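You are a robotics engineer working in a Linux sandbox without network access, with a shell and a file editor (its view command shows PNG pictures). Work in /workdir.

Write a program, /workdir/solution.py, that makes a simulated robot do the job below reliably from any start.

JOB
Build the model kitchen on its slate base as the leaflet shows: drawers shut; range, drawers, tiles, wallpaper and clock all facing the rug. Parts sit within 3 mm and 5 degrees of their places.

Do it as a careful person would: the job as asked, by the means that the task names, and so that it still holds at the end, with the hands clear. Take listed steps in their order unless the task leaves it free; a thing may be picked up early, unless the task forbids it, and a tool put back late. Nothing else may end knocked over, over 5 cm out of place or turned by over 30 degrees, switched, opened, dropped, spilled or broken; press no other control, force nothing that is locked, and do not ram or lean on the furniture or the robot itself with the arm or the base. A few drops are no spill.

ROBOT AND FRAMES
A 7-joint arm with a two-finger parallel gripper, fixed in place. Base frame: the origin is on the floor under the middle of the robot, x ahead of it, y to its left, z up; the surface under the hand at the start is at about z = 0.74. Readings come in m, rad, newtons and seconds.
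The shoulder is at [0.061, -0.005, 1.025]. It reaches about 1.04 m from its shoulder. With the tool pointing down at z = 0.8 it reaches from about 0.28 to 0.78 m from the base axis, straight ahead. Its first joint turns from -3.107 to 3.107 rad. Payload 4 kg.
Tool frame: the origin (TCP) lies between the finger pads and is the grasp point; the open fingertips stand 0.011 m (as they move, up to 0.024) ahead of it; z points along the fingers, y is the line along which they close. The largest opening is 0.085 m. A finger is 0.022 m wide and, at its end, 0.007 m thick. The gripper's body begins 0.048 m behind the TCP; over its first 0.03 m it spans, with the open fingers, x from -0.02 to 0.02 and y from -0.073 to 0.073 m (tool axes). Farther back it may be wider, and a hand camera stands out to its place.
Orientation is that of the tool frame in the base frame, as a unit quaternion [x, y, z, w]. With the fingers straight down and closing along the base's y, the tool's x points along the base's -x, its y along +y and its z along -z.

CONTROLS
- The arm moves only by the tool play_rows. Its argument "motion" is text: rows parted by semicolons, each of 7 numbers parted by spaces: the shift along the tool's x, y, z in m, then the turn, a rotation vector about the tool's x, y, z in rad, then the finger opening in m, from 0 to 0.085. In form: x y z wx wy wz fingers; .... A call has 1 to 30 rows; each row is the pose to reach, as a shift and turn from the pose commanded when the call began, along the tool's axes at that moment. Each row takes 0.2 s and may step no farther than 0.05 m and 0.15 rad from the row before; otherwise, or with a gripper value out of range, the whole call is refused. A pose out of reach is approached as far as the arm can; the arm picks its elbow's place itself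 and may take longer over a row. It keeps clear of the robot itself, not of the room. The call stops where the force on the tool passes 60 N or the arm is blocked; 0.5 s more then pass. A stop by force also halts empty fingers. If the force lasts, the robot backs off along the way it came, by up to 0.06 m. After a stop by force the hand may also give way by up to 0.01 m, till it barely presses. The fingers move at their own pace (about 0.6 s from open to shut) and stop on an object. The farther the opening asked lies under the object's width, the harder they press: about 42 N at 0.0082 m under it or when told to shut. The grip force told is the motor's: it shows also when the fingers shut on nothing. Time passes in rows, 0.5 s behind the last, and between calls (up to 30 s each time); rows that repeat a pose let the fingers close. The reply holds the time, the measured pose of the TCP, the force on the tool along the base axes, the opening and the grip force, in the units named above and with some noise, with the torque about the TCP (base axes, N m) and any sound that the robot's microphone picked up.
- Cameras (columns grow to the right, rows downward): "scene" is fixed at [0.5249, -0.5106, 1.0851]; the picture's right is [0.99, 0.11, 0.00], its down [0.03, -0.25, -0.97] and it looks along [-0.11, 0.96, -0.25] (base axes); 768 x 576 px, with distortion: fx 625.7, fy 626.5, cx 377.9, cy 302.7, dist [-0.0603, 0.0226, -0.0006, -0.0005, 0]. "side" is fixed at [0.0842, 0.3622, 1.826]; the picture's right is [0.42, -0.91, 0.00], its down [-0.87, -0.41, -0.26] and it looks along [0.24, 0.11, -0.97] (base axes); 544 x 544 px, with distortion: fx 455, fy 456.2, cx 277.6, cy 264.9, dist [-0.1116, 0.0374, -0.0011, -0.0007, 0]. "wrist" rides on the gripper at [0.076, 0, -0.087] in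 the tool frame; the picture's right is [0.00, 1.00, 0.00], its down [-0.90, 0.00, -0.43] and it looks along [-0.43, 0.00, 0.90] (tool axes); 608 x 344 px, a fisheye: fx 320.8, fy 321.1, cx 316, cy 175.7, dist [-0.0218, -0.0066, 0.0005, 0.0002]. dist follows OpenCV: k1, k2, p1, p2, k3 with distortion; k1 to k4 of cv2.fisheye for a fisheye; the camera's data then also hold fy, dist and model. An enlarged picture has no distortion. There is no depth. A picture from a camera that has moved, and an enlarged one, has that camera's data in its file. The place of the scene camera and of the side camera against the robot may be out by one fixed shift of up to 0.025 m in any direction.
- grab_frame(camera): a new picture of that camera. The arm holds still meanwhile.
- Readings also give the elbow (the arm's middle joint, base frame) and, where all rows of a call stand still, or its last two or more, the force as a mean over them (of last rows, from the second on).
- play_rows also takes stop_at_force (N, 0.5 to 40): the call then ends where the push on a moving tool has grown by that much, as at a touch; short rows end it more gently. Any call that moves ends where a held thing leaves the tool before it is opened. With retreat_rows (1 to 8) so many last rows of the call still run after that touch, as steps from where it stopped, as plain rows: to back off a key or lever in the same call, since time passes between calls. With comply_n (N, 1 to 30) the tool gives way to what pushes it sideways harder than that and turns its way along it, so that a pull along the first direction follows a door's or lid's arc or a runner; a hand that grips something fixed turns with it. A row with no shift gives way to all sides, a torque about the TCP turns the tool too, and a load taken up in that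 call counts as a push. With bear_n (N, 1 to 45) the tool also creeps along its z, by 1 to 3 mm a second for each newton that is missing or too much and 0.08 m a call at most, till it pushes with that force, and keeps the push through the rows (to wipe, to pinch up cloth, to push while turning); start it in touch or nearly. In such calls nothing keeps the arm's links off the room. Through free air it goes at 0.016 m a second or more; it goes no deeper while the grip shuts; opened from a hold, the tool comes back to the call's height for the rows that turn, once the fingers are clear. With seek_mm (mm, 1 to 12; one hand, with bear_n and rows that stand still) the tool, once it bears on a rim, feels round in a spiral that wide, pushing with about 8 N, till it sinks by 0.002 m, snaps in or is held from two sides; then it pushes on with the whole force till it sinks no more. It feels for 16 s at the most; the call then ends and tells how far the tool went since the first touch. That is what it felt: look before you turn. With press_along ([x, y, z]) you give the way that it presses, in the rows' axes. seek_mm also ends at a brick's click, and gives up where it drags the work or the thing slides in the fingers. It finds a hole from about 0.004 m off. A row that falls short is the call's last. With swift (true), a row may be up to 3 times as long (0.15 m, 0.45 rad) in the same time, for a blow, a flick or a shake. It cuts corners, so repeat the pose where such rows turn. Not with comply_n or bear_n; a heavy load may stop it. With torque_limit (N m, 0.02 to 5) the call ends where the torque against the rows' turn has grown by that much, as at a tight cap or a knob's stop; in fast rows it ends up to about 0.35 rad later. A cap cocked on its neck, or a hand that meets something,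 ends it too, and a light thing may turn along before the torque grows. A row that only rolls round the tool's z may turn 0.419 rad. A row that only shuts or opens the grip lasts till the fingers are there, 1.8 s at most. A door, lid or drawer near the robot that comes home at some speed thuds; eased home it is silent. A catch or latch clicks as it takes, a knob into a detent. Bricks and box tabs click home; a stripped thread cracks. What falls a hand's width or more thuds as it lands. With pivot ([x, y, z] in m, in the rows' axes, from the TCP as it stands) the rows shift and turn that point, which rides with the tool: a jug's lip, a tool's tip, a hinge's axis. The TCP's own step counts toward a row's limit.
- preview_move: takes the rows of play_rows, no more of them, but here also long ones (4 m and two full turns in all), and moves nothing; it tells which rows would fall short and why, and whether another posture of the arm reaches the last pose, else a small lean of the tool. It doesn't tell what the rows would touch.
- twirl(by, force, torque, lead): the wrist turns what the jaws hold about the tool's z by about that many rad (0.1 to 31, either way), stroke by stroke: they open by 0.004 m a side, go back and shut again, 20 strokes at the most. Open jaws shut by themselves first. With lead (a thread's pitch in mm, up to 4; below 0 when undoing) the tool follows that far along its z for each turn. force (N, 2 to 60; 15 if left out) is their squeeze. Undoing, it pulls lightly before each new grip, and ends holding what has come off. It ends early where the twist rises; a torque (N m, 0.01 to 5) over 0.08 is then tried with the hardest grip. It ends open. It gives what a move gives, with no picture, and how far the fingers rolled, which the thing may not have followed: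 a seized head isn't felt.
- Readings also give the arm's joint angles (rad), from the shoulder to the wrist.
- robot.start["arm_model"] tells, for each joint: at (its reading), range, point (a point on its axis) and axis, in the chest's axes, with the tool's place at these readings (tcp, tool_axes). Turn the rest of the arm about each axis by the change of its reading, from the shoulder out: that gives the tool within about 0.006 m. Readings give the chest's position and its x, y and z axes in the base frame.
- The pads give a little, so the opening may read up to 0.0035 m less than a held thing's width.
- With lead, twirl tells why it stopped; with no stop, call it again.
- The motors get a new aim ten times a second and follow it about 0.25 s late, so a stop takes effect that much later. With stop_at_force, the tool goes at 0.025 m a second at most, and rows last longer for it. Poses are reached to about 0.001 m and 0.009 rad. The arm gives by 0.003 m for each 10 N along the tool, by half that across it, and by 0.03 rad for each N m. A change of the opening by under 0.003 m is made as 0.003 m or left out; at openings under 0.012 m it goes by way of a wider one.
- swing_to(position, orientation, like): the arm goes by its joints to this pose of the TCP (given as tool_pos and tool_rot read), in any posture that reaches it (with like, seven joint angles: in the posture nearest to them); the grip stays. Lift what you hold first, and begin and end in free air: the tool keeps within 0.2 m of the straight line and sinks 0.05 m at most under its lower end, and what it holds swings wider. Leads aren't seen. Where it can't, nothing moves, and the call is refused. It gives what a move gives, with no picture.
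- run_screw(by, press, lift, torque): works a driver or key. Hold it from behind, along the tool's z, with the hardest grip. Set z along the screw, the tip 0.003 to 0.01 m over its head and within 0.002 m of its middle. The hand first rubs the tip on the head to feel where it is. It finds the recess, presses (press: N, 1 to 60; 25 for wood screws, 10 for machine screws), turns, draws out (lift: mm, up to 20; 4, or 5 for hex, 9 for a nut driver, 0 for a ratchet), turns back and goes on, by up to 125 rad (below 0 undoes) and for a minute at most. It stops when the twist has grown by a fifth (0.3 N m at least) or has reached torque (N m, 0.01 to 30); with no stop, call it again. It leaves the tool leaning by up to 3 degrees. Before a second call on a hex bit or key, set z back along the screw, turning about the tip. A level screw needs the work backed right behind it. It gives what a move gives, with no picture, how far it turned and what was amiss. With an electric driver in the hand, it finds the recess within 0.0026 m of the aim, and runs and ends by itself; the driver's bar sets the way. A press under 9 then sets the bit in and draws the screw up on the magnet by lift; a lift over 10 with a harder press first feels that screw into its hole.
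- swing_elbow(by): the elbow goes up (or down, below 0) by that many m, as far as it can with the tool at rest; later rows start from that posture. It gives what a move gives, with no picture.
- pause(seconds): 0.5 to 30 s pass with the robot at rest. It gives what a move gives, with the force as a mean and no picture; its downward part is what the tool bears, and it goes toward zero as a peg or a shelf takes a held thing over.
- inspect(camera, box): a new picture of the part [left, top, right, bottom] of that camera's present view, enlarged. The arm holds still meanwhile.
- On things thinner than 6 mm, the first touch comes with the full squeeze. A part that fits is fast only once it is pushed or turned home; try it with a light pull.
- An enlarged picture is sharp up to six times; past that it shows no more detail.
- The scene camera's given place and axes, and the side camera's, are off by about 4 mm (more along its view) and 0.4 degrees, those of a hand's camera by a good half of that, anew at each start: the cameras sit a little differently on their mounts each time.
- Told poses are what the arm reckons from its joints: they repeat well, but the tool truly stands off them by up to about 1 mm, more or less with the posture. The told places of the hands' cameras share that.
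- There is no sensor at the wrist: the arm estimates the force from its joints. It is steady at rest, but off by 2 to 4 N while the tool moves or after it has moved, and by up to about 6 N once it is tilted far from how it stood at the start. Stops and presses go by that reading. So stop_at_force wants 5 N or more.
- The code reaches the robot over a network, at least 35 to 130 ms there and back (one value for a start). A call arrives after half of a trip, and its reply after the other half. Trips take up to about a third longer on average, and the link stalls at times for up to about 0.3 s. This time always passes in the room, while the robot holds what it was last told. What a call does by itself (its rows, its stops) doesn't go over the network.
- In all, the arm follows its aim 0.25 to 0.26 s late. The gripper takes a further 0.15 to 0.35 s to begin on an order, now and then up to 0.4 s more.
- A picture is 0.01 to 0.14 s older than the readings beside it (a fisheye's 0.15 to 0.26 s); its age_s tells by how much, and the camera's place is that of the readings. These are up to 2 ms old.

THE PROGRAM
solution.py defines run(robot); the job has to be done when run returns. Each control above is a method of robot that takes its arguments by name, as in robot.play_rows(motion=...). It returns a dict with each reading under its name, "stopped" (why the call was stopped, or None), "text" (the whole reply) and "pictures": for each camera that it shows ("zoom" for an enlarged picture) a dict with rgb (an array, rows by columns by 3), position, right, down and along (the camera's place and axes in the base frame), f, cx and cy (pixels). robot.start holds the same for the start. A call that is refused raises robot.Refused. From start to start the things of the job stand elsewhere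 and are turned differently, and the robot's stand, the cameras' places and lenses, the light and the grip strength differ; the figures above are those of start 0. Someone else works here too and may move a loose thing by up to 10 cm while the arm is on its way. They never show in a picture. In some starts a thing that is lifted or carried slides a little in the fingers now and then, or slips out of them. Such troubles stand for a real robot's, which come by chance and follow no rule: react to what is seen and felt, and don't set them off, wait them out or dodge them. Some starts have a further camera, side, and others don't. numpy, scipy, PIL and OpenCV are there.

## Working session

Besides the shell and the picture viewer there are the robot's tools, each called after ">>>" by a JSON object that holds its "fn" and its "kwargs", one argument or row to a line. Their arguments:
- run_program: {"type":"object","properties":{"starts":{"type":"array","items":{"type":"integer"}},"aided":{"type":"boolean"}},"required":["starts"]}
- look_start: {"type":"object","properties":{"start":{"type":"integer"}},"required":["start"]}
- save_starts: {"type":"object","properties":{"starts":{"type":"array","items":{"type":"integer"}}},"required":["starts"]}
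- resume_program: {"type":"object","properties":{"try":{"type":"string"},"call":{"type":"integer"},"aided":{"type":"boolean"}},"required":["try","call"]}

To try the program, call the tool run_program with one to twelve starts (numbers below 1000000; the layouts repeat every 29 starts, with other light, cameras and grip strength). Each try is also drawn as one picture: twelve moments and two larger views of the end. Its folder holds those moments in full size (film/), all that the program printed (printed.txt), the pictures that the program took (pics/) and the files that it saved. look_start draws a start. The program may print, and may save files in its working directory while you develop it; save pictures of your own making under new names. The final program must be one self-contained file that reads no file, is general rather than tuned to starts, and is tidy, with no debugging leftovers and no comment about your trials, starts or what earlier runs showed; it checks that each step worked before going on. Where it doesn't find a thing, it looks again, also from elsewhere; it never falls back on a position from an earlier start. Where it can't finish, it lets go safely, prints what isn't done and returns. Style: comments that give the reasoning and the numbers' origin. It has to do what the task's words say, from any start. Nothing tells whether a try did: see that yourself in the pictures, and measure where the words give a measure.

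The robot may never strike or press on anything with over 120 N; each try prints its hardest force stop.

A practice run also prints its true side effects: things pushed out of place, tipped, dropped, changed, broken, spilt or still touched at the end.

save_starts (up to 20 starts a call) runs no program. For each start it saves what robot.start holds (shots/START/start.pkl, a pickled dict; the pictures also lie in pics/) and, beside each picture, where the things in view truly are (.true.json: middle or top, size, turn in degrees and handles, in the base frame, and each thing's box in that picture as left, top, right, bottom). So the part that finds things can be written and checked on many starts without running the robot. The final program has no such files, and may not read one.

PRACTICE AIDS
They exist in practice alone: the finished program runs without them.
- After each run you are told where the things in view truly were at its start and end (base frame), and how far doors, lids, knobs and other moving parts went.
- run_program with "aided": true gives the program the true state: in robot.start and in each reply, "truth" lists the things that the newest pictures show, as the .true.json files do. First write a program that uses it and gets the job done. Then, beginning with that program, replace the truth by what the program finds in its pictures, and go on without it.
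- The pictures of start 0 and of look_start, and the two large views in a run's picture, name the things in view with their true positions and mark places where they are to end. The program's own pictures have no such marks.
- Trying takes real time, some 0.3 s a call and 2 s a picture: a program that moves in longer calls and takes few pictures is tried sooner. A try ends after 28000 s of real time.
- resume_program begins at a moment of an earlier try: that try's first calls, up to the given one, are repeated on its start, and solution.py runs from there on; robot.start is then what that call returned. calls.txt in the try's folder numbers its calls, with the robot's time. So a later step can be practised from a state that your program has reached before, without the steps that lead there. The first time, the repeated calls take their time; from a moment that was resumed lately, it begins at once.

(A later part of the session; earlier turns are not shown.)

```bash
cd /workdir; cat src/c_view.py src/d_parts.py
```

```text
# ---------------------------------------------------------------- pictures and model fits

class View:
    """An enlarged (hence undistorted) picture of the wrist camera."""

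    def __init__(self, picture, mount, opening):
        self.told = pose(picture["position"], np.array([picture[k] for k in ("right", "down", "along")]).T)
        self.told[:3, :3] = turn(turn_of(self.told))
        self.mount, self.opening, self.tool = mount, opening, self.told @ inv(CAMERA)
        self.blockers = [(hand_shape(round(opening / MM))[1], self.tool)]
        self.f, self.centre = picture["f"], np.array([picture["cx"], picture["cy"]])
        self.rgb = picture["rgb"]
        self.picture = picture  # DEV
        self.size = np.array(self.rgb.shape[1::-1])
        # Logarithms make an edge's strength independent of the light; the two colour
        # differences count double as shadows hardly show in them.
        r, g, b = cv2.split(np.log(cv2.GaussianBlur(self.rgb.astype(np.float32), (0, 0), 0.7) + 12))
        self.tones = cv2.merge([(r + g + b) / 3, 1.5 * (r - g), 1.0 * (g - b)])
        self.fields = {}

    @property
    def camera(self):
        return self.told @ self.mount

    @property
    def eye(self):
        return self.camera[:3, 3]

    def project(self, X):
        Y = apply(inv(self.camera), X)
        return self.f * Y[..., :2] / np.maximum(Y[..., 2:], 1e-3) + self.centre

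    def rays(self, u):
        u = np.atleast_2d(u)
        return np.c_[(u - self.centre) / self.f, np.ones(len(u))] @ self.camera[:3, :3].T

    def sample(self, image, u):
        u = u.astype(np.float32).reshape(len(u), -1, 2)
        return cv2.remap(image, u, None, cv2.INTER_LINEAR, borderMode=cv2.BORDER_REPLICATE)

    def field(self, blur):
        """Edge directions of the picture, smoothed over about `blur` pixels."""
        blur = 2.0 ** np.clip(np.round(np.log2(blur)), 0, 3)
        if blur not in self.fields:
            self.fields[blur] = edge_field(self.tones, blur)
        return self.fields[blur]

    def uncovered(self, others=()):
        """A picture that is 1 wherever neither the hand nor one of the other things shows."""
        mask = np.zeros(self.size[::-1], np.float32)
        mask[3:-3, 3:-3] = 1
        for shape, T in (*self.blockers, *others):
            for solid in shape.solids:
                u = np.clip(self.project(apply(T, solid)), -1e5, 1e5).astype(np.int32)
                cv2.fillConvexPoly(mask, cv2.convexHull(u), 0)
        return cv2.erode(mask, np.ones((7, 7)))

    def shows(self, X, others=(), border=4):
        """Which points lie in the picture with none of the other things in front."""
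        u = self.project(X)
        ok = ((u > border) & (u < self.size - border)).all(1)
        for shape, T in self.before(X[ok], others) if ok.any() else ():
            back = inv(T)
            ok[ok] = ~shape.hides(apply(back, X[ok]), apply(back, self.eye), 0.3 * MM)
        return ok

    def before(self, X, others):
        """Those of the hand and the other things that come near the lines of sight to the points."""
        bodies, middle, eye = [*self.blockers, *others], X.mean(0), self.eye
        centres = np.array([apply(T, shape.middle) for shape, T in bodies]).reshape(-1, 3)
        s = np.clip((centres - eye) @ (middle - eye) / np.sum((middle - eye) ** 2), 0, 1)
        off = np.linalg.norm(eye + s[:, None] * (middle - eye) - centres, axis=1) - np.linalg.norm(X - middle, axis=1).max()
        return [body for body, d in zip(bodies, off) if d < body[0].radius]

    def outline(self, shape, T, others=()):
        """Indices of the shape's edge points that should show as edges."""
        eye = apply(inv(T), self.eye)
        sight = unit(eye - shape.p)
        a, b = np.sum(shape.n1 * sight, 1), np.sum(shape.n2 * sight, 1)
        i = np.flatnonzero(shape.sharp & (((a > 0) != (b > 0)) | (shape.crease & (a > 0.03) & (b > 0.03))))
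        i = i[self.shows(apply(T, shape.p[i]), others)]
        return i[~shape.hides(shape.p[i], eye)]

    def match(self, shape, T, reach, others=()):
        """Searches the picture within `reach` (m) across each model edge.

        Returns per edge point: its index, its place, the direction in which a shift of it shows,
        the offset (m) of the picture's edge along that, a weight, and its length in the picture (m).
        """
        i = self.outline(shape, T, others)
        if not len(i):
            return i, np.zeros((0, 3)), np.zeros((0, 3)), np.zeros(0), np.zeros(0), np.zeros(0)
        X, span = apply(T, shape.p[i]), shape.span[i] @ T[:3, :3].T
        normal = np.cross(span, unit(X - self.eye))
        length, normal = np.linalg.norm(normal, axis=1), unit(normal)
        u = self.project(X)
        along = self.project(X + span / 2) - self.project(X - span / 2)
        across = unit(along[:, ::-1] * [1, -1])
        scale = np.sum((self.project(X + MM * normal) - u) * across, 1) / MM
        across, scale = across * np.sign(scale)[:, None], np.maximum(np.abs(scale), 1)
        n = int(np.clip(reach * np.median(scale), 2, 60)) + 2
        steps = np.arange(-n - 0.5, n + 1)
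        line = u[:, None] + steps[:, None] * across[:, None]
        slope = np.diff(sum(self.sample(self.tones, line + s * along[:, None]) for s in (-0.4, -0.2, 0, 0.2, 0.4)) / 5, axis=1)
        strength = np.linalg.norm(slope, axis=2)
        side = np.sign(np.sum((shape.bright[i] @ T[:3, :3].T) * normal, 1))
        strength[side[:, None] * slope[..., 0] < 0] *= 0.1
        mid, offsets = strength[:, 1:-1], np.arange(-n + 1, n)
        peaks = (mid >= strength[:, :-2]) & (mid > strength[:, 2:])
        clarity = mid ** 2 / (mid ** 2 + EDGE_CONTRAST ** 2)
        k = np.argmax(peaks * clarity * mid ** 0.3 * np.exp(-(offsets / n) ** 2), 1)
        rows = np.arange(len(i))
        left, top, right = (strength[rows, k + d] for d in range(3))
        shift = offsets[k] + 0.5 * (left - right) / np.minimum(left - 2 * top + right, -1e-9)
        found = peaks[rows, k]
        return i, X, normal, np.where(found, shift, n) / scale, found * clarity[rows, k] ** 2, length


EDGE_CONTRAST = 0.015  # step in log tone per pixel at which an edge stands out from the grain
LAYER = 4 * MM  # between a chart's layers; half of it shifts an edge by 1 mm in a slanting view


def tukey(residual, limit):
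    return np.clip(1 - (residual / limit) ** 2, 0, 1) ** 2


def edge_field(tones, blur, floor=1.0):
    """Cosine and sine of twice the angle of the edge normal, fading to 0 where nothing stands out.

    Doubling the angle makes it the same for dark-on-light and light-on-dark.
    """
    smooth = cv2.GaussianBlur(tones, (0, 0), blur / 2)
    gx, gy = (cv2.Sobel(smooth, -1, *d, scale=1 / 8) for d in ((1, 0), (0, 1)))
    xx, yy, xy = (cv2.transform(v, np.ones((1, 3))) for v in (gx * gx, gy * gy, gx * gy))
    energy = xx + yy + (floor * EDGE_CONTRAST / np.sqrt(blur)) ** 2
    return cv2.GaussianBlur(cv2.merge([(xx - yy) / energy, 2 * xy / energy]), (0, 0), blur * 0.6)


def spaced(half, step):
    n = int(np.ceil(half / step))
    return np.linspace(-half, half, 2 * n + 1)


def search(shape, poses, shifts, views, step, others=()):
    """Score of every pose under every shift, by how well the model's edges lie on the pictures'."""
    scores = np.zeros((len(poses), len(shifts)))
    for k, T in enumerate(poses):
        total = 0
        for view in views:
            i = view.outline(shape, T, others)
            i = i[::1 + len(i) // 160]
            if len(i) < 3:
                continue
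            X, span = apply(T, shape.p[i]), shape.span[i] @ T[:3, :3].T
            along = view.project(X + span / 2) - view.project(X - span / 2)
            length, (dx, dy) = np.linalg.norm(along, axis=1), unit(along).T
            field = view.field(0.8 * step * view.f / np.linalg.norm(T[:3, 3] - view.eye))
            seen = view.sample(field, view.project(X[:, None] + shifts))
            scores[k] += (length * (dy * dy - dx * dx)) @ seen[..., 0] - (length * 2 * dx * dy) @ seen[..., 1]
            total += length.sum()
        scores[k] /= max(total, 1e-9)
    return scores


class Fit(NamedTuple):
    T: np.ndarray
    share: float  # of the model's edges that were found in the pictures
    length: float  # of the model's edges

    @property
    def evidence(self):
        """Edges found, less what chance would give; unlike the share it grows with the detail explained."""
        return self.length * (self.share - 0.4)


def refine(shape, T, views, reaches, slack, others=()):
    """Fits the pose to the pictures' edges, searching within each of `reaches` (mm) in turn.

    `slack` gives how far the pose may be expected to lie from T: three shifts and three turns in
    T's own axes, 0 for those that are known.
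    """
    start, slack = T, np.maximum(slack, 1e-7)
    for reach in np.multiply(reaches, MM):
        found = [view.match(shape, T, reach, others) for view in views]
        if sum(len(f[0]) for f in found) < 6:
            return Fit(T, 0.0, 0.0)
        X, normal, offset, weight, length = (np.concatenate([f[k] for f in found]) for k in range(1, 6))
        J = np.c_[normal @ T[:3, :3], np.cross(X - T[:3, 3], normal) @ T[:3, :3]]
        gone = np.r_[apply(inv(start), T[:3, 3]), turn_of(inv(start) @ T)]
        x = np.zeros(6)
        for limit in np.linspace(1.3, 0.6, 5) * reach:
            # Every 10 mm of edge counts as one measurement that is good to a quarter of the reach.
            w = weight * tukey(offset - J @ x, limit) * length / (10 * MM) / (reach / 4) ** 2
            x = np.linalg.solve(J.T @ (J * w[:, None]) + np.diag(slack ** -2), J.T @ (w * offset) - gone / slack ** 2)
        T = T @ pose(x[:3], turn(x[3:]))
        share = np.sum(length * np.sqrt(weight) * tukey(offset - J @ x, reach)) / length.sum()
    return Fit(T, share, length.sum())


class Chart:
    """A stretch of the table as the views show it, laid out in square cells like a map.

    An edge is sharp only in the layer at its own height; in the others the views disagree on it.
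    """

    def __init__(self, views, corner, size, others=(), cell=1.5 * MM):
        self.views, self.corner, self.cell, self.layers = views, corner, cell, {}
        self.size = np.array(size)
        j, i = np.meshgrid(*(np.arange(fft.next_fast_len(int(s / cell))) for s in size))
        self.X = apply(pose((*corner[:2, 3], TABLE), corner[:3, :3]), np.stack([j, i, 0 * i], -1) * cell)
        self.masks = [view.uncovered(others) for view in views]
        self.tones, count = np.zeros(self.X.shape, np.float32), np.zeros((*i.shape, 1))
        for tones, mask in self.flattened(2 * LAYER):
            self.tones += tones * mask[..., None]
            count += mask[..., None]
        self.tones /= np.maximum(count, 1)
        self.seen = count[..., 0] > 0

    def flattened(self, height):
        """Each view's tones in the plane at that height over the table, and where it sees that plane."""
        corners = self.X[(0, 0, 1), (0, 1, 0)] + EZ * height
        for view, uncovered in zip(self.views, self.masks):
            origin, along, across = apply(inv(view.camera), corners)
            K = np.array([[view.f, 0, view.centre[0]], [0, view.f, view.centre[1]], [0, 0, 1]])
            H = K @ np.c_[along - origin, across - origin, origin]
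            shrink = np.clip(self.cell * view.f / abs(view.eye[2] - TABLE - height), 1, 8)
            tones, mask = (cv2.warpPerspective(image, H, self.X.shape[1::-1], flags=cv2.INTER_LINEAR | cv2.WARP_INVERSE_MAP)
                           for image in (cv2.GaussianBlur(view.tones, (0, 0), 0.3 * shrink), uncovered))
            yield tones, (mask > 0.99) & ((self.X + EZ * height - view.eye) @ view.camera[:3, 2] > 0)

    def layer(self, height):
        """The spectrum of the edge directions at that height."""
        if height not in self.layers:
            edges, count = np.zeros((*self.X.shape[:2], 2), np.float32), np.zeros(self.X.shape[:2])
            for tones, mask in self.flattened(height):
                x, y, w, h = cv2.boundingRect(mask.astype(np.uint8))
                if w * h:
                    part = slice(y, y + h), slice(x, x + w)
                    edges[part] += edge_field(tones[part], 1.0, 1.6) * mask[part][..., None]
                    count += mask
            self.layers[height] = fft.fft2(((edges @ [1, 1j]) / np.maximum(count, 1)).astype(np.complex64))
        return self.layers[height]

    def covers(self, X, beyond=0.0):
        Y = apply(inv(self.corner), X)[..., :2]
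        return ((Y > -beyond) & (Y < self.size + beyond)).all()

    def candidates(self, shape, rest, sweep, handicap):
        """Scores and places of a shape that rests like that, turned by up to `sweep`; the best first."""
        p, span, up = apply(rest, shape.p), shape.span @ rest[:3, :3].T, rest[2, :3]
        i = ((shape.n1 @ up > 0.01) != (shape.n2 @ up > 0.01)) | (shape.bright.any(1) & (shape.n1 @ up > 0.3))
        i &= shape.sharp & ~shape.hides(shape.p, 10 * up) & (np.hypot(span[:, 0], span[:, 1]) > 0.1 * MM)
        p, span, level = p[i, :2] @ [1, 1j] / self.cell, span[i, :2] @ [1, 1j], np.round(p[i, 2] / LAYER)
        levels = [k for k in np.unique(level) if np.abs(span[level == k]).sum() > 0.12 * np.abs(span).sum()] or [np.median(level)]
        weights = -span ** 2 / np.abs(span) / np.abs(span[np.isin(level, levels)]).sum()  # the normal's angle, doubled
        best, best_yaw = np.full(self.X.shape[:2], -1.0), np.zeros(self.X.shape[:2])
        for yaw in np.arange(0, sweep + 1e-9, np.clip(1.4 / np.abs(p).max(), 1.5 * DEG, 10 * DEG)):
            spun, spectrum = np.exp(1j * (yaw - yaw_of(self.corner))), 0
            for k in levels:
                template, at = np.zeros(best.shape, np.complex64), np.round(p[level == k] * spun)
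                np.add.at(template, (at.imag.astype(int) % len(best), at.real.astype(int) % best.shape[1]), weights[level == k] * spun ** 2)
                spectrum = spectrum + self.layer(k * LAYER) * fft.fft2(template).conj()
            score = fft.ifft2(spectrum).real
            best_yaw[score > best] = yaw
            best = np.maximum(best, score)
        apart_cells = 2 * int(15 * MM / self.cell) + 1
        rank = best - handicap
        i, j = np.nonzero((rank == cv2.dilate(rank, np.ones((apart_cells, apart_cells)))) & (best > 0.25))
        order = np.argsort(-rank[i, j])[:200]
        return [(best[k], flat(*self.X[k], best_yaw[k])) for k in zip(i[order], j[order])]


def calibrate(shape, T, views):
    """Finds how the wrist camera truly sits on its mount, from views of a thing of known height.

    Each view is fitted on its own first, since the mount can be off by 6 mm. Returns the mount,
    the thing's pose and how many views agreed.
    """
    seen = []
    for view in views:
        if len(view.outline(shape, T)) < 0.3 * len(shape.p):
            continue
        shifts = np.array([(x, y, 0) for x in spaced(0.016, 0.002) for y in spaced(0.016, 0.002)])
        poses = [moved(T, EZ * z) for z in (-0.007, 0, 0.007)]
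        scores = search(shape, poses, shifts, [view], 0.002)
        k, j = np.unravel_index(scores.argmax(), scores.shape)
        fit, share, _ = refine(shape, moved(poses[k], shifts[j]), [view], (5, 4, 3, 2, 1.5, 1, 1), (0.01,) * 3 + (0.02,) * 3)
        points = shape.p[view.outline(shape, fit)]
        if share > 0.45 and len(points) > 100:
            points = points[::len(points) // 20]
            seen.append((view.told, points, unit(apply(inv(view.camera) @ fit, points))))

    def misses(x):
        out = []
        for told, points, sight in seen:
            Y = apply(inv(told @ pose(x[:3], turn(x[3:6]))) @ flat(*x[6:8], T[2, 3], x[8]), points)
            out.append(np.cross(Y, sight) / MM)
        return out

    def residuals(x):
        # The mount is good to a few mm and tenths of a degree.
        return np.concatenate([m.ravel() for m in misses(x)] + [x[:3] / 0.01, x[3:6] / 0.01])

    x = least_squares(residuals, [0, 0, 0, 0, 0, 0, *T[:2, 3], yaw_of(T)], loss="soft_l1", f_scale=0.3, x_scale=MM).x
    return pose(x[:3], turn(x[3:6])), flat(*x[6:8], T[2, 3], x[8]), sum(np.abs(m).mean() < 0.4 for m in misses(x))


# ---------------------------------------------------------------- the kit, as measured in pictures
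# Each part has its origin under its middle, x along its width and its front towards -y.

def band(x0, x1, y0, y1, bright=True):
    """The long edges of a stripe painted on the plane z = 0."""
    corners = [(x0, y0, 0), (x1, y0, 0), (x1, y1, 0), (x0, y1, 0)][::1 if bright else -1]
    return [(a, b, EZ) for a, b in zip(corners, corners[1:] + corners[:1]) if np.abs(np.subtract(a, b)).max() > 3]


def ring(x, y, r, bright):
    a = np.linspace(0, 2 * np.pi, 33)[::1 if bright else -1]
    corners = np.c_[x + r * np.cos(a), y + r * np.sin(a), 0 * a]
    return [(p, q, EZ) for p, q in zip(corners, corners[1:])]


def hole(x, r):
    """The dark mouth of a hole in the underside."""
    return [(p, q, -EZ) for p, q, _ in ring(x, 0, r, True)]


def peg(x, y, z, height, radius):
    return lathe([(radius, z), (radius, z + height - 2.5), (0.72 * radius, z + height)], x, y, 12)


BASE_HEIGHT = 22 * MM
PEG_ROW, TILE_SLOT, WALL_SLOT = 13.2, 43.55, 63.5


def base_shape():
    """The base, with its origin on top: two slots, the joints of the slates and the rug's rings."""
    paint = band(-125.6, 125.6, WALL_SLOT - 3.8, WALL_SLOT + 3.8, False) + band(-95.7, 95.7, TILE_SLOT - 3.25, TILE_SLOT + 3.25, False)
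    for y, x0, x1 in ((24.6, -130, 130), (-8.4, -130, 130), (-41.4, -130, -15), (-41.4, 48, 130)):
        paint += band(x0, x1, y - 0.74, y + 0.74)
    for first, y0, y1 in ((-83.2, 27, 34), (-110, -6, 22), (-83.2, -39, -10), (-110, -72, -44)):
        for x in np.arange(first, 130, 50.93):
            if y0 > -10 or not -15 < x < 48:
                paint += band(x - 0.74, x + 0.74, y0, y1)
    for k in range(7):
        paint += ring(16, -44.7, 26.5 - 3 * k, k % 2 == 0)
    pegs = [peg(s * x, PEG_ROW, 0, 7, r) for x, r in ((40.4, 4.2), (81, 3.2), (113, 3.2)) for s in (1, -1)]
    return Shape([box(-134.8, 134.8, -74.4, 74.4, -BASE_HEIGHT / MM, 0)] + pegs, paint, 4)


def carcass_shape():
    sides = [box(-29, -25.5, -23.5, 23.5, 0, 68.6), box(25.5, 29, -23.5, 23.5, 0, 68.6), box(-25.5, 25.5, 20.5, 23.5, 0, 68.6)]
    boards = [box(-25.5, 25.5, -23.5, 20.5, *z) for z in ((0, 9.1), (26.1, 28.6), (45.6, 48.1), (65.1, 68.6))]
    return Shape(sides + boards + [peg(x, -2.3, 68.6, 4.4, 3) for x in (-16, 16)])


def drawer_shape():
    return Shape([box(-27.3, 27.3, -23.5, -19.5, 0, 17.2), box(-24.6, -21.6, -19.5, 23.5, 0, 15.7), box(21.6, 24.6, -19.5, 23.5, 0, 15.7),
                  box(-21.6, 21.6, 20.5, 23.5, 0, 15.7), box(-21.6, 21.6, -19.5, 20.5, 0, 2)])


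def range_shape():
    return Shape([box(-66.2, 66.2, -23.8, 25.5, 0, 71.3)] + [peg(x, 0.2, 71.3, 5.5, 3) for x in (-42, 6.2, 45.2)], step=3)


def mantel_shape():
    return Shape([box(-101, 101, -9.9, 9.9, 14, 17.3), box(-99, 99, -7.5, 7.5, 0, 14), box(55.2, 65.2, -2.3, 2.3, 17.3, 22.2),
                  peg(-64.9, 0, 17.3, 5.4, 2.7), peg(-19.7, 0, 17.3, 5.4, 2.7)], step=3)


def clock_shape():
    """A drum on a foot; only the front has the dark dial."""
    a = np.arange(25) * np.pi / 12
    dial = np.c_[12 * np.cos(a), np.full(25, -6), 20.9 - 12 * np.sin(a)]
    drum = lathe([(14.1, -5.9), (14.1, 5.9)])[:, [0, 2, 1]] + [0, 0, 20.9]
    return Shape([drum, box(-10.9, 10.9, -6.85, 6.85, 0, 8.2)], [(p, q, -EY) for p, q in zip(dial, dial[1:])])


def leaflet_shape():
    """An A3 sheet with a printed frame, leaning back over its foot plate; the origin is under its lower edge."""
    sheet = pose((0, 0, 5), turn(EX * 60 * DEG))
    frame = band(-201.5, -200.5, 7, 250, False) + band(200.5, 201.5, 7, 250, False) + band(-201, 201, 6.8, 7.8, False)
    return Shape([apply(sheet, box(-210, 210, 0, 300, -3, 0)), box(-203, 203, 10, 192, 0, 4)],
                 [(*apply(sheet, (a, b)), sheet[:3, 2]) for a, b, _ in frame], 8)


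class Kind:
    """A sort of thing: its shape, its tones against the table's, and how often it looks the same in a turn."""

    def __init__(self, name, shape, colour=(0, 0, 0), turns=1):
        self.name, self.shape, self.colour, self.turns = name, shape, np.array(colour), turns
        self.upright = flat(0, 0, -shape.lo[2])

    def rests(self):
        """The ways in which it can lie on a level surface, from upright to upside down."""
        faces, middle, poses = ConvexHull(self.shape.corners).equations, self.shape.middle, [self.upright]
        for down in {ROUND: (EY,), 2: (EY, EX), 1: (EY, -EY, EX, -EX)}[self.turns] + (EZ,):
            # It lies on the face of its hull that is under its middle.
            *normal, offset = min(faces[faces[:, :3] @ down > 0.1], key=lambda f: -(f[:3] @ middle + f[3]) / (f[:3] @ down))
            R = Rotation.align_vectors([-EZ, np.cross(down, EZ) + EX * down[2]], [normal, np.cross(down, EZ) + EX * down[2]], [1e3, 1])[0].as_matrix()
            poses.append(pose(-(R @ middle) * [1, 1, 0] - EZ * offset, R))
        return poses


ROUND = 0
BASE = Kind("base", base_shape(), (-0.3, 0, -0.05))
CARCASS = Kind("carcass", carcass_shape(), (-0.14, 0.28, 0.31))
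DRAWER = Kind("drawer", drawer_shape(), (-0.22, 0.15, 0.11))
WORKTOP = Kind("worktop", Shape([box(-28.9, 28.9, -25.4, 25.4, 0, 7.6)], hole(-16, 3.5) + hole(16, 3.5)), (-0.67, -0.03, -0.09), 2)
RANGE = Kind("range", range_shape(), (-0.66, -0.08, -0.1))
SCONES = Kind("scone board", Shape([lathe([(17, 0), (17, 9.5)])], hole(0, 3.7), vague=[lathe([(13.5, 9.5), (12.5, 18)], sides=12)]), (-0.3, 0.29, 0.26), ROUND)
LID = Kind("hotplate lid", Shape([lathe([(15, 0), (15, 4)]), lathe([(15.5, 4), (15.5, 9.1), (12, 10), (7, 10.7), (1, 11)])], hole(0, 3.7)),
           (0, 0.02, 0.04), ROUND)
TILES = Kind("tile panel", Shape([box(-95, 95, -3, 3, 0, 130)], step=4))
MANTEL = Kind("mantel", mantel_shape(), (-0.12, 0.22, 0.3))
PLANT = Kind("plant", Shape([lathe([(7.9, 0), (9.5, 15.8)])], hole(0, 3.3), vague=[lathe([(5, 15.8), (9, 26), (4, 35)], sides=12)]), (-0.7, -0.1, 0.06), ROUND)
VASE = Kind("vase", Shape([lathe([(6.9, 0), (9.4, 5), (9.1, 12.3), (3.55, 18.3)]), lathe([(3.55, 18.3), (3.55, 21)])], hole(0, 3.3)),
            (-0.35, -0.6, -0.23), ROUND)
CLOCK = Kind("clock", clock_shape(), (-0.14, 0.23, 0.38))
WALL = Kind("wallpaper wall", Shape([box(-124.5, 124.5, -3.5, 3.5, 0, 196)], step=4))
RACK = Kind("rack", Shape([box(-90, 90, -18.5, -3.5, 0, 24), box(-90, 90, 3.5, 38.5, 0, 24), box(-90, 90, 46.5, 61.5, 0, 24)], step=4))
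# The two panels stand in the rack's slots, whose floors are 5 mm up; the wall leans back a little.
IN_RACK = {TILES: flat(0, 0, 5 * MM), WALL: pose((0, 42.5 * MM, 5 * MM), turn(EX * -1.5 * DEG))}
FULL_RACK = Kind("full rack", Shape([solid / MM for solid in RACK.shape.solids]
                                    + [apply(T, kind.shape.corners) / MM for kind, T in IN_RACK.items()], step=6), (-0.2, 0, 0))
LEAFLET = Kind("leaflet", leaflet_shape(), (0.1, -0.02, -0.05))
# The spares of another job lie beside the kit; the nuts look much like the lids.
NUT = Kind("nut", Shape([lathe([(12.4, 0), (12.4, 8), (10.7, 14), (6.2, 18.5), (1, 20)])]), (0.05, 0.02, 0.03), ROUND)
HINGE = Kind("hinge", Shape([box(-12, 12, -62, 62, 0, 10), box(-17, 17, 56, 80, 0, 30)], step=4), (-0.65, -0.29, -0.08))

# Large things first: what is found is ruled out as a place for the smaller ones.
STOCK = {RANGE: 1, CARCASS: 2, MANTEL: 1, DRAWER: 6, WORKTOP: 2, HINGE: 2, SCONES: 1, VASE: 1, PLANT: 1, CLOCK: 1, LID: 2, NUT: 4}

# Where the pads may pinch: the closing axis and the block between them (mm). The first is the best.
PINCHES = {
    CARCASS: [(EX, box(-29, 29, -8, 8, 46, 66)), (EY, box(-8, 8, -23.5, 23.5, 45, 68))],
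    DRAWER: [(EX, box(-27.3, 27.3, -23.5, -19.5, 2, 16)), (EY, box(-8, 8, -23.5, 23.5, 2, 15)), (EX, box(-24.6, 24.6, -4, 12, 2, 15))],
    WORKTOP: [(EX, box(-28.9, 28.9, -8, 8, 2, 7.6)), (EY, box(-8, 8, -25.4, 25.4, 2, 7.6))],
    RANGE: [(EY, box(x - 8, x + 8, -25.2, 25.5, 48, 70)) for x in (0, -35, 35)],
    SCONES: [(EX, box(-17, 17, -3, 3, 2, 9.5))],
    LID: [(EX, box(-15.5, 15.5, -3, 3, 3, 9))],
    MANTEL: [(EY, box(x - 8, x + 8, -9.9, 9.9, 5, 17.3)) for x in (0, -40, 40, -80, 80)],
    PLANT: [(EX, box(-9.5, 9.5, -3, 3, 8, 15.8))],
    VASE: [(EX, box(-9.4, 9.4, -3, 3, 4, 12))],
    CLOCK: [(EY, box(-8, 8, -6.85, 6.85, 2, 8.2)), (EX, box(-14.1, 14.1, -5, 5, 17, 25))],
}
```

```bash
cd /workdir; cat src/e_world.py src/f_find.py
```

```text
# ---------------------------------------------------------------- what stands where, and ways through it

class Trouble(Exception):
    """A step did not go as planned."""


class Thing:
    def __init__(self, kind, T):
        self.kind, self.shape, self.T = kind, kind.shape, T
        self.place = None  # its number in PLACES once it is built in

    @property
    def centre(self):
        return apply(self.T, self.shape.middle)

    @property
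    def body(self):
        return self.shape, self.T


SIGHT = CAMERA[:3, :3] @ unit(np.array([0, -0.16, 1]))  # the middle of what the fingers leave free
GAZES = np.array([(0, 0, 0, side, -lean, roll) for lean in np.arange(-0.45, 1.1, 0.1) for side in np.arange(-3, 4) * 0.2
                  for roll in np.arange(-6, 7) * 0.47])
GAZE_AXES = np.array([from_polar(gaze)[:3, :3] for gaze in GAZES])
CRUISE_MARGIN, LOW_MARGIN = 12 * MM, 8 * MM
SWEEP = np.array([0.5, 1, 1, 0.2, 0.2, 0.13])  # how far a unit of each polar number moves the hand's corners


def lowest(bodies):
    return min(apply(T, shape.corners)[:, 2].min() for shape, T in bodies)


def unwound(T):
    """Polar numbers whose roll counts on as the wrist's last joint does."""
    c, q = polar(T), joints(T)
    return c if q is None else np.r_[c[:5], q[6] + wrap(c[5] - q[6])]


class World:
    def __init__(self):
        self.things = []
        self.fences = {}  # planes (inward normal, a point) beyond which the room is unknown
        self.table = None  # lines (outward normal, offset) within which there is table for sure
        self.random = np.random.default_rng(0)

    def add(self, kind, T):
        self.things.append(Thing(kind, T))
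        return self.things[-1]

    def all(self, kind):
        return [thing for thing in self.things if thing.kind is kind]

    def bodies(self, *but):
        return [thing.body for thing in self.things if thing not in but]

    def clearance(self, bodies, limit, but=()):
        """The least gap between these bodies and the other things, or `limit` if all are wider."""
        others = self.bodies(*but)
        centres = np.array([apply(T, shape.middle) for shape, T in others]).reshape(-1, 3)
        radii = np.array([shape.radius for shape, _ in others])
        for shape, T in bodies:
            corners = apply(T, shape.corners)
            limit = min(limit, *(((corners - point) @ normal).min() for normal, point in self.fences.values()), np.inf)
            away = np.linalg.norm(centres - centres.clip(corners.min(0), corners.max(0)), axis=1) - radii
            for k in np.flatnonzero(away < max(limit, 0)):
                limit = gap(shape, T, *others[k], limit)
        return limit

    def route(self, start, goal, load, floor, but=()):
        """Legs of tool poses that take the load (shapes with their poses in the tool frame) to the goal.

        Legs are straight in polar numbers, so they curve round the robot. Trees of legs grow from
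        both ends, first upwards, until a free leg joins them.
        """
        def at(T):
            return [(shape, T @ G) for shape, G in load]

        ends = np.array([unwound(start), unwound(goal)])
        tight = np.array([self.clearance(at(T), CRUISE_MARGIN, but) for T in (start, goal)]) - MM
        low = np.array([lowest(at(T)) for T in (start, goal)]) - 2 * MM

        def leg(a, b):
            count = int(np.linalg.norm((b - a) * SWEEP) / 0.012) + 1
            return a + (b - a) * (np.arange(1, count + 1) / count)[:, None]

        def free(a, b):
            for c in self.random.permutation(leg(a, b)):
                # Where an end is tight or low, the way may be so too, but only close to that end.
                T, gone = from_polar(c), np.linalg.norm((c - ends) * SWEEP, axis=1)
                margin = min(CRUISE_MARGIN, *(tight + 0.1 * gone))
                if joints(T) is None and gone[0] > 0.03 or lowest(at(T)) < min(floor, *(low + 0.3 * gone)):
                    return False
                if self.clearance(at(T), margin, but) < margin:
                    return False
            return True

        trees = [[ends[0]]], [[ends[1]]]
        way = list(ends) if free(*ends) else None
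        for k in range(600 * (way is None)):
            mine, theirs = trees[k % 2], trees[1 - k % 2]
            path = mine[0] if k < 12 else mine[self.random.integers(len(mine))]
            step = np.array([0, 0, 0.04 * (1 + k // 2), 0, 0, 0])
            if k >= 12:
                easy = np.r_[path[-1][0], 0.5, 1.05, 0, 0, path[-1][5]]
                step = self.random.random(6) * (easy - path[-1]) + self.random.normal(0, 0.08 * self.random.random(), 6) / SWEEP
            path = path + [path[-1] + step]
            if free(*path[-2:]):
                mine.append(path)
                near = sorted(theirs, key=lambda other: np.linalg.norm((other[-1] - path[-1]) * SWEEP))[:6]
                other = next((other for other in near if free(path[-1], other[-1])), None)
                if other is not None:
                    way = (path + other[::-1])[::1 - 2 * (k % 2)]
                    break
        if way is None:
            raise Trouble("no free way")
        legs = []
        while len(way) > 1:
            k = next(k for k in range(len(way) - 1, 0, -1) if k == 1 or free(way[0], way[k]))
            legs.append([from_polar(c) for c in leg(way[0], way[k])[::-2][::-1]])
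            way = way[k:]
        return legs

    def inland(self, X):
        """How far the points are from where the table may end."""
        return -(X[..., :2] @ self.table[:, :2].T + self.table[:, 2]).max(-1)

    def harm(self, X, radius):
        """A measure of the harm done if a thing of that radius falls at these points: on other things, or off the table."""
        harm = 1 + 30 * np.clip(1 - (self.inland(X) - radius) / 0.08, 0, 2) ** 2
        for shape, T in self.bodies():
            corners = apply(T, shape.corners)
            sides = ConvexHull(corners[:, :2]).equations
            away = (X[..., :2] @ sides[:, :2].T + sides[:, 2]).max(-1) - radius
            height = min(corners[:, 2].max() - TABLE, 0.15)
            harm += (3 + 60 * height) * np.clip(1 - away / (0.01 + 0.4 * height), 0, 1)
        return harm

    def low_route(self, start, goal, load, floor):
        """Tool poses that keep the last shape of the load low, and over bare table where that can be done.

        Many ways round two corners are graded from above; the best is then raised wherever it is not free.
        """
        def at(T):
            return [(shape, T @ G) for shape, G in load]

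        shape, hold = load[-1]
        a, b = (apply(T @ hold, shape.middle) for T in (start, goal))
        ends, (first, last) = np.array([unwound(start), unwound(goal)]), np.linspace(a, b, 4)[1:3]
        bends = self.random.normal(size=(400, 2, 3)) * [1, 1, 0] * np.linspace(0, 0.12, 400)[:, None, None] + [first, last]
        corners = np.concatenate([np.tile(a, (400, 1, 1)), bends, np.tile(b, (400, 1, 1))], 1)
        lengths = np.linalg.norm(np.diff(corners[..., :2], axis=1), axis=2) + 1e-6
        harm = self.harm(np.linspace(corners[:, :-1], corners[:, 1:], 15), min(shape.radius, 0.04)).mean(0)
        tight = np.array([self.clearance(at(T), LOW_MARGIN) for T in (start, goal)]) - MM
        for k in np.argsort(np.sum(harm * lengths, 1))[:12]:
            gone = np.r_[0, np.cumsum(lengths[k])]
            shares = np.linspace(0, 1, int(np.hypot(gone[-1], np.linalg.norm((ends[1] - ends[0])[3:] * SWEEP[3:])) / 0.012) + 3)
            way = []
            for s in shares:
                X = np.array([np.interp(s * gone[-1], gone, corners[k, :, j]) for j in range(3)])
                T = from_polar(ends[0] + s * (ends[1] - ends[0]))
                T = moved(T, X - apply(T @ hold, shape.middle))
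                T = moved(T, EZ * (floor - lowest(at(T))))
                margin = min(LOW_MARGIN, *(tight + 0.1 * gone[-1] * np.array([s, 1 - s])))
                while T[2, 3] < 1.3 and self.clearance(at(T), margin) < margin:
                    T = moved(T, EZ * 5 * MM)
                way.append(T)
            # Each step is made at the height of its higher end, and rising begins ahead of time.
            z = np.array([T[2, 3] for T in way])
            z[[0, -1]] = start[2, 3], goal[2, 3]
            z = (z - 0.025 * np.maximum(np.abs(np.subtract.outer(*[np.arange(len(z))] * 2)) - 1, 0)).max(1)
            way = [moved(T, EZ * (height - T[2, 3])) for T, height in zip(way, z)]
            if all(joints(T) is not None for T in way[1:]):
                return way + [goal]
        return None

    def viewpoint(self, points, far, towards, start, floor, but=()):
        """A free tool pose that shows the points from about `far` away, in about the direction `towards`."""
        X = points.mean(0)
        axes = turn(EZ * polar(pose(X))[0]) @ GAZE_AXES
        cost = np.arccos(np.clip(axes @ SIGHT @ -unit(towards), -1, 1))
        cost += 0.08 * np.abs(GAZES[:, 5] - polar(start)[5]) + 0.15 * np.hypot(GAZES[:, 3], GAZES[:, 4])
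        stretches = 1.12 ** np.arange(8)
        cost = cost[:, None] + np.log(stretches)
        best, least = None, np.inf
        for k, j in zip(*np.unravel_index(np.argsort(cost, axis=None), cost.shape)):
            if cost[k, j] > min(least, 2.5):
                break
            eye = X - axes[k] @ SIGHT * far * stretches[j]
            T = pose(eye - axes[k] @ CAMERA[:3, 3], axes[k])
            bodies = [(hand(WIDE_OPEN), T)]
            if T[2, 3] < floor or joints(T) is None or lowest(bodies) < floor:
                continue
            if self.clearance(bodies, 2 * CRUISE_MARGIN) > 1.5 * CRUISE_MARGIN:
                hidden = np.zeros(len(points), bool)
                for shape, U in self.bodies(*but):
                    hidden |= shape.hides(apply(inv(U), points), apply(inv(U), eye))
                if cost[k, j] + 2 * hidden.mean() < least:
                    best, least = T, cost[k, j] + 2 * hidden.mean()
        if best is None:
            raise Trouble("no place to look from")
        return best


# ---------------------------------------------------------------- telling things in pictures

def best_views(shape, T, views, others, count):
    X = apply(T, shape.p[::1 + len(shape.p) // 40])
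    worth = np.array([view.shows(X, others).mean() ** 2 * view.f / np.linalg.norm(view.eye - X.mean(0)) for view in views])
    return [views[k] for k in np.argsort(-worth)[:count] if worth[k] > 0.1 * worth.max()]


def level_slack(T, shift, yaw):
    """Slack (see refine) of a thing that stays on a level surface, on whichever side it rests."""
    up = np.abs(T[2, :3])
    return np.r_[shift * np.sqrt(np.maximum(1 - up ** 2, 0)), yaw * up]


def overlaps(shape, T, others):
    """Whether its outline on the table runs into another thing's; the base may lie under it, and then has to."""
    corners = apply(T, shape.corners)
    outline, raised = cv2.convexHull(corners[:, :2].astype(np.float32)), corners[:, 2].min() > TABLE + 0.8 * BASE_HEIGHT
    for other, U in others:
        theirs = cv2.convexHull(apply(U, other.corners[other.corners @ U[2, :3] + U[2, 3] < TABLE + 0.04])[:, :2].astype(np.float32))
        if (theirs is not None and cv2.intersectConvexConvex(outline * 1000, theirs * 1000)[0] > 60) != (raised and other is BASE.shape):
            return True
    return False


def off_hue(kind, tones, table_tones):
    """How far tones are from this kind's hue, which is counted from the table's. Full sun washes hues out."""
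    hue, seen, glare = kind.colour[1:], (tones - table_tones)[..., 1:], np.clip((tones[..., 0] - 4.9) / 0.4, 0, 1)
    depth = np.clip(seen @ hue / (hue @ hue + 1e-6), 0.75 - 0.55 * glare, 1.3)
    return np.maximum(np.linalg.norm(seen - depth[..., None] * hue, axis=-1) - 0.07 - 0.1 * glare, 0)


def off_colour(kind, T, views, table_tones, others):
    """How much the colour within the outline speaks against this kind; brightness counts against the table round it."""
    shape, random, offs = kind.shape, np.random.default_rng(0), []
    inside = apply(T, shape.middle + 0.75 * np.sqrt(random.random((60, 1))) * (random.choice(shape.p, 60) - shape.middle))
    outside = lathe([(shape.radius + 0.012, TABLE)], *apply(T, shape.middle)[:2])
    for view in views:
        spots = inside[view.shows(inside, others)], outside[view.shows(outside, [*others, (shape, T)])]
        if all(map(len, spots)):
            tones, table = (np.median(view.sample(view.tones, view.project(X))[:, 0], 0) for X in spots)
            offs.append(0.6 * off_hue(kind, tones, table_tones) + 0.08 * np.clip(abs(tones[0] - table[0] - kind.colour[0]) - 0.35, 0, 1))
    return np.median(offs) if offs else 0.1


def sightings(kind, chart, table_tones, others, count, rest=None, facing=None):
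    """Likely poses of that kind of thing on the chart, each with a grade from 0 to about 0.9."""
    shape, rest = kind.shape, kind.upright if rest is None else rest
    spins = kind.turns != ROUND or abs(rest[2, 2]) < 0.9
    width, depth, _ = np.ptp(apply(rest, shape.corners), axis=0)
    # From above a thing is easily taken the wrong way round, a nearly square one also sideways.
    ways = np.arange(0, 2 * np.pi, np.pi / 2 if abs(width - depth) < 0.15 * width else np.pi) if spins and kind.turns != 2 else [0]
    blur = min(width, depth, 0.04) / 4 / chart.cell
    handicap = 0.6 * off_hue(kind, cv2.GaussianBlur(np.where(chart.seen[..., None], chart.tones, table_tones), (0, 0), blur), table_tones)
    found = []
    for score, place in chart.candidates(shape, rest, 2 * np.pi / max(kind.turns, 1) * spins, handicap):
        poses = [place @ spin(EZ * way) @ rest for way in ways]
        poses = [T for T in poses if chart.covers(apply(T, shape.corners), 0.03) and not overlaps(shape, T, others)]
        poses = [T for T in poses if facing is None or unit(facing - T[:3, 3]) @ T[:3, 1] < -0.2]
        views = best_views(shape, poses[0], chart.views, others, 3 if shape.radius < 0.1 else 6) if poses else []
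        if not views:
            continue
        if shape.radius > 0.15:  # its long edges say little about where it stands along them
            shifts = [np.outer(spaced(0.09, 0.003), T[:3, 0]) for T in poses]
            poses = [moved(T, s[search(shape, [T], s, views, 0.003, others).argmax()]) for T, s in zip(poses, shifts)]
        T, share, _ = max((refine(shape, T, views, (4, 3, 2, 1.5, 1.2), level_slack(T, 5 * MM, 0.15 * spins), others) for T in poses),
                          key=lambda fit: fit.evidence)
        found.append(((score + share) / 2 - off_colour(kind, T, views, table_tones, others), T))
        if len(found) == count:
            break
    return sorted(found, key=lambda sighting: -sighting[0])
```

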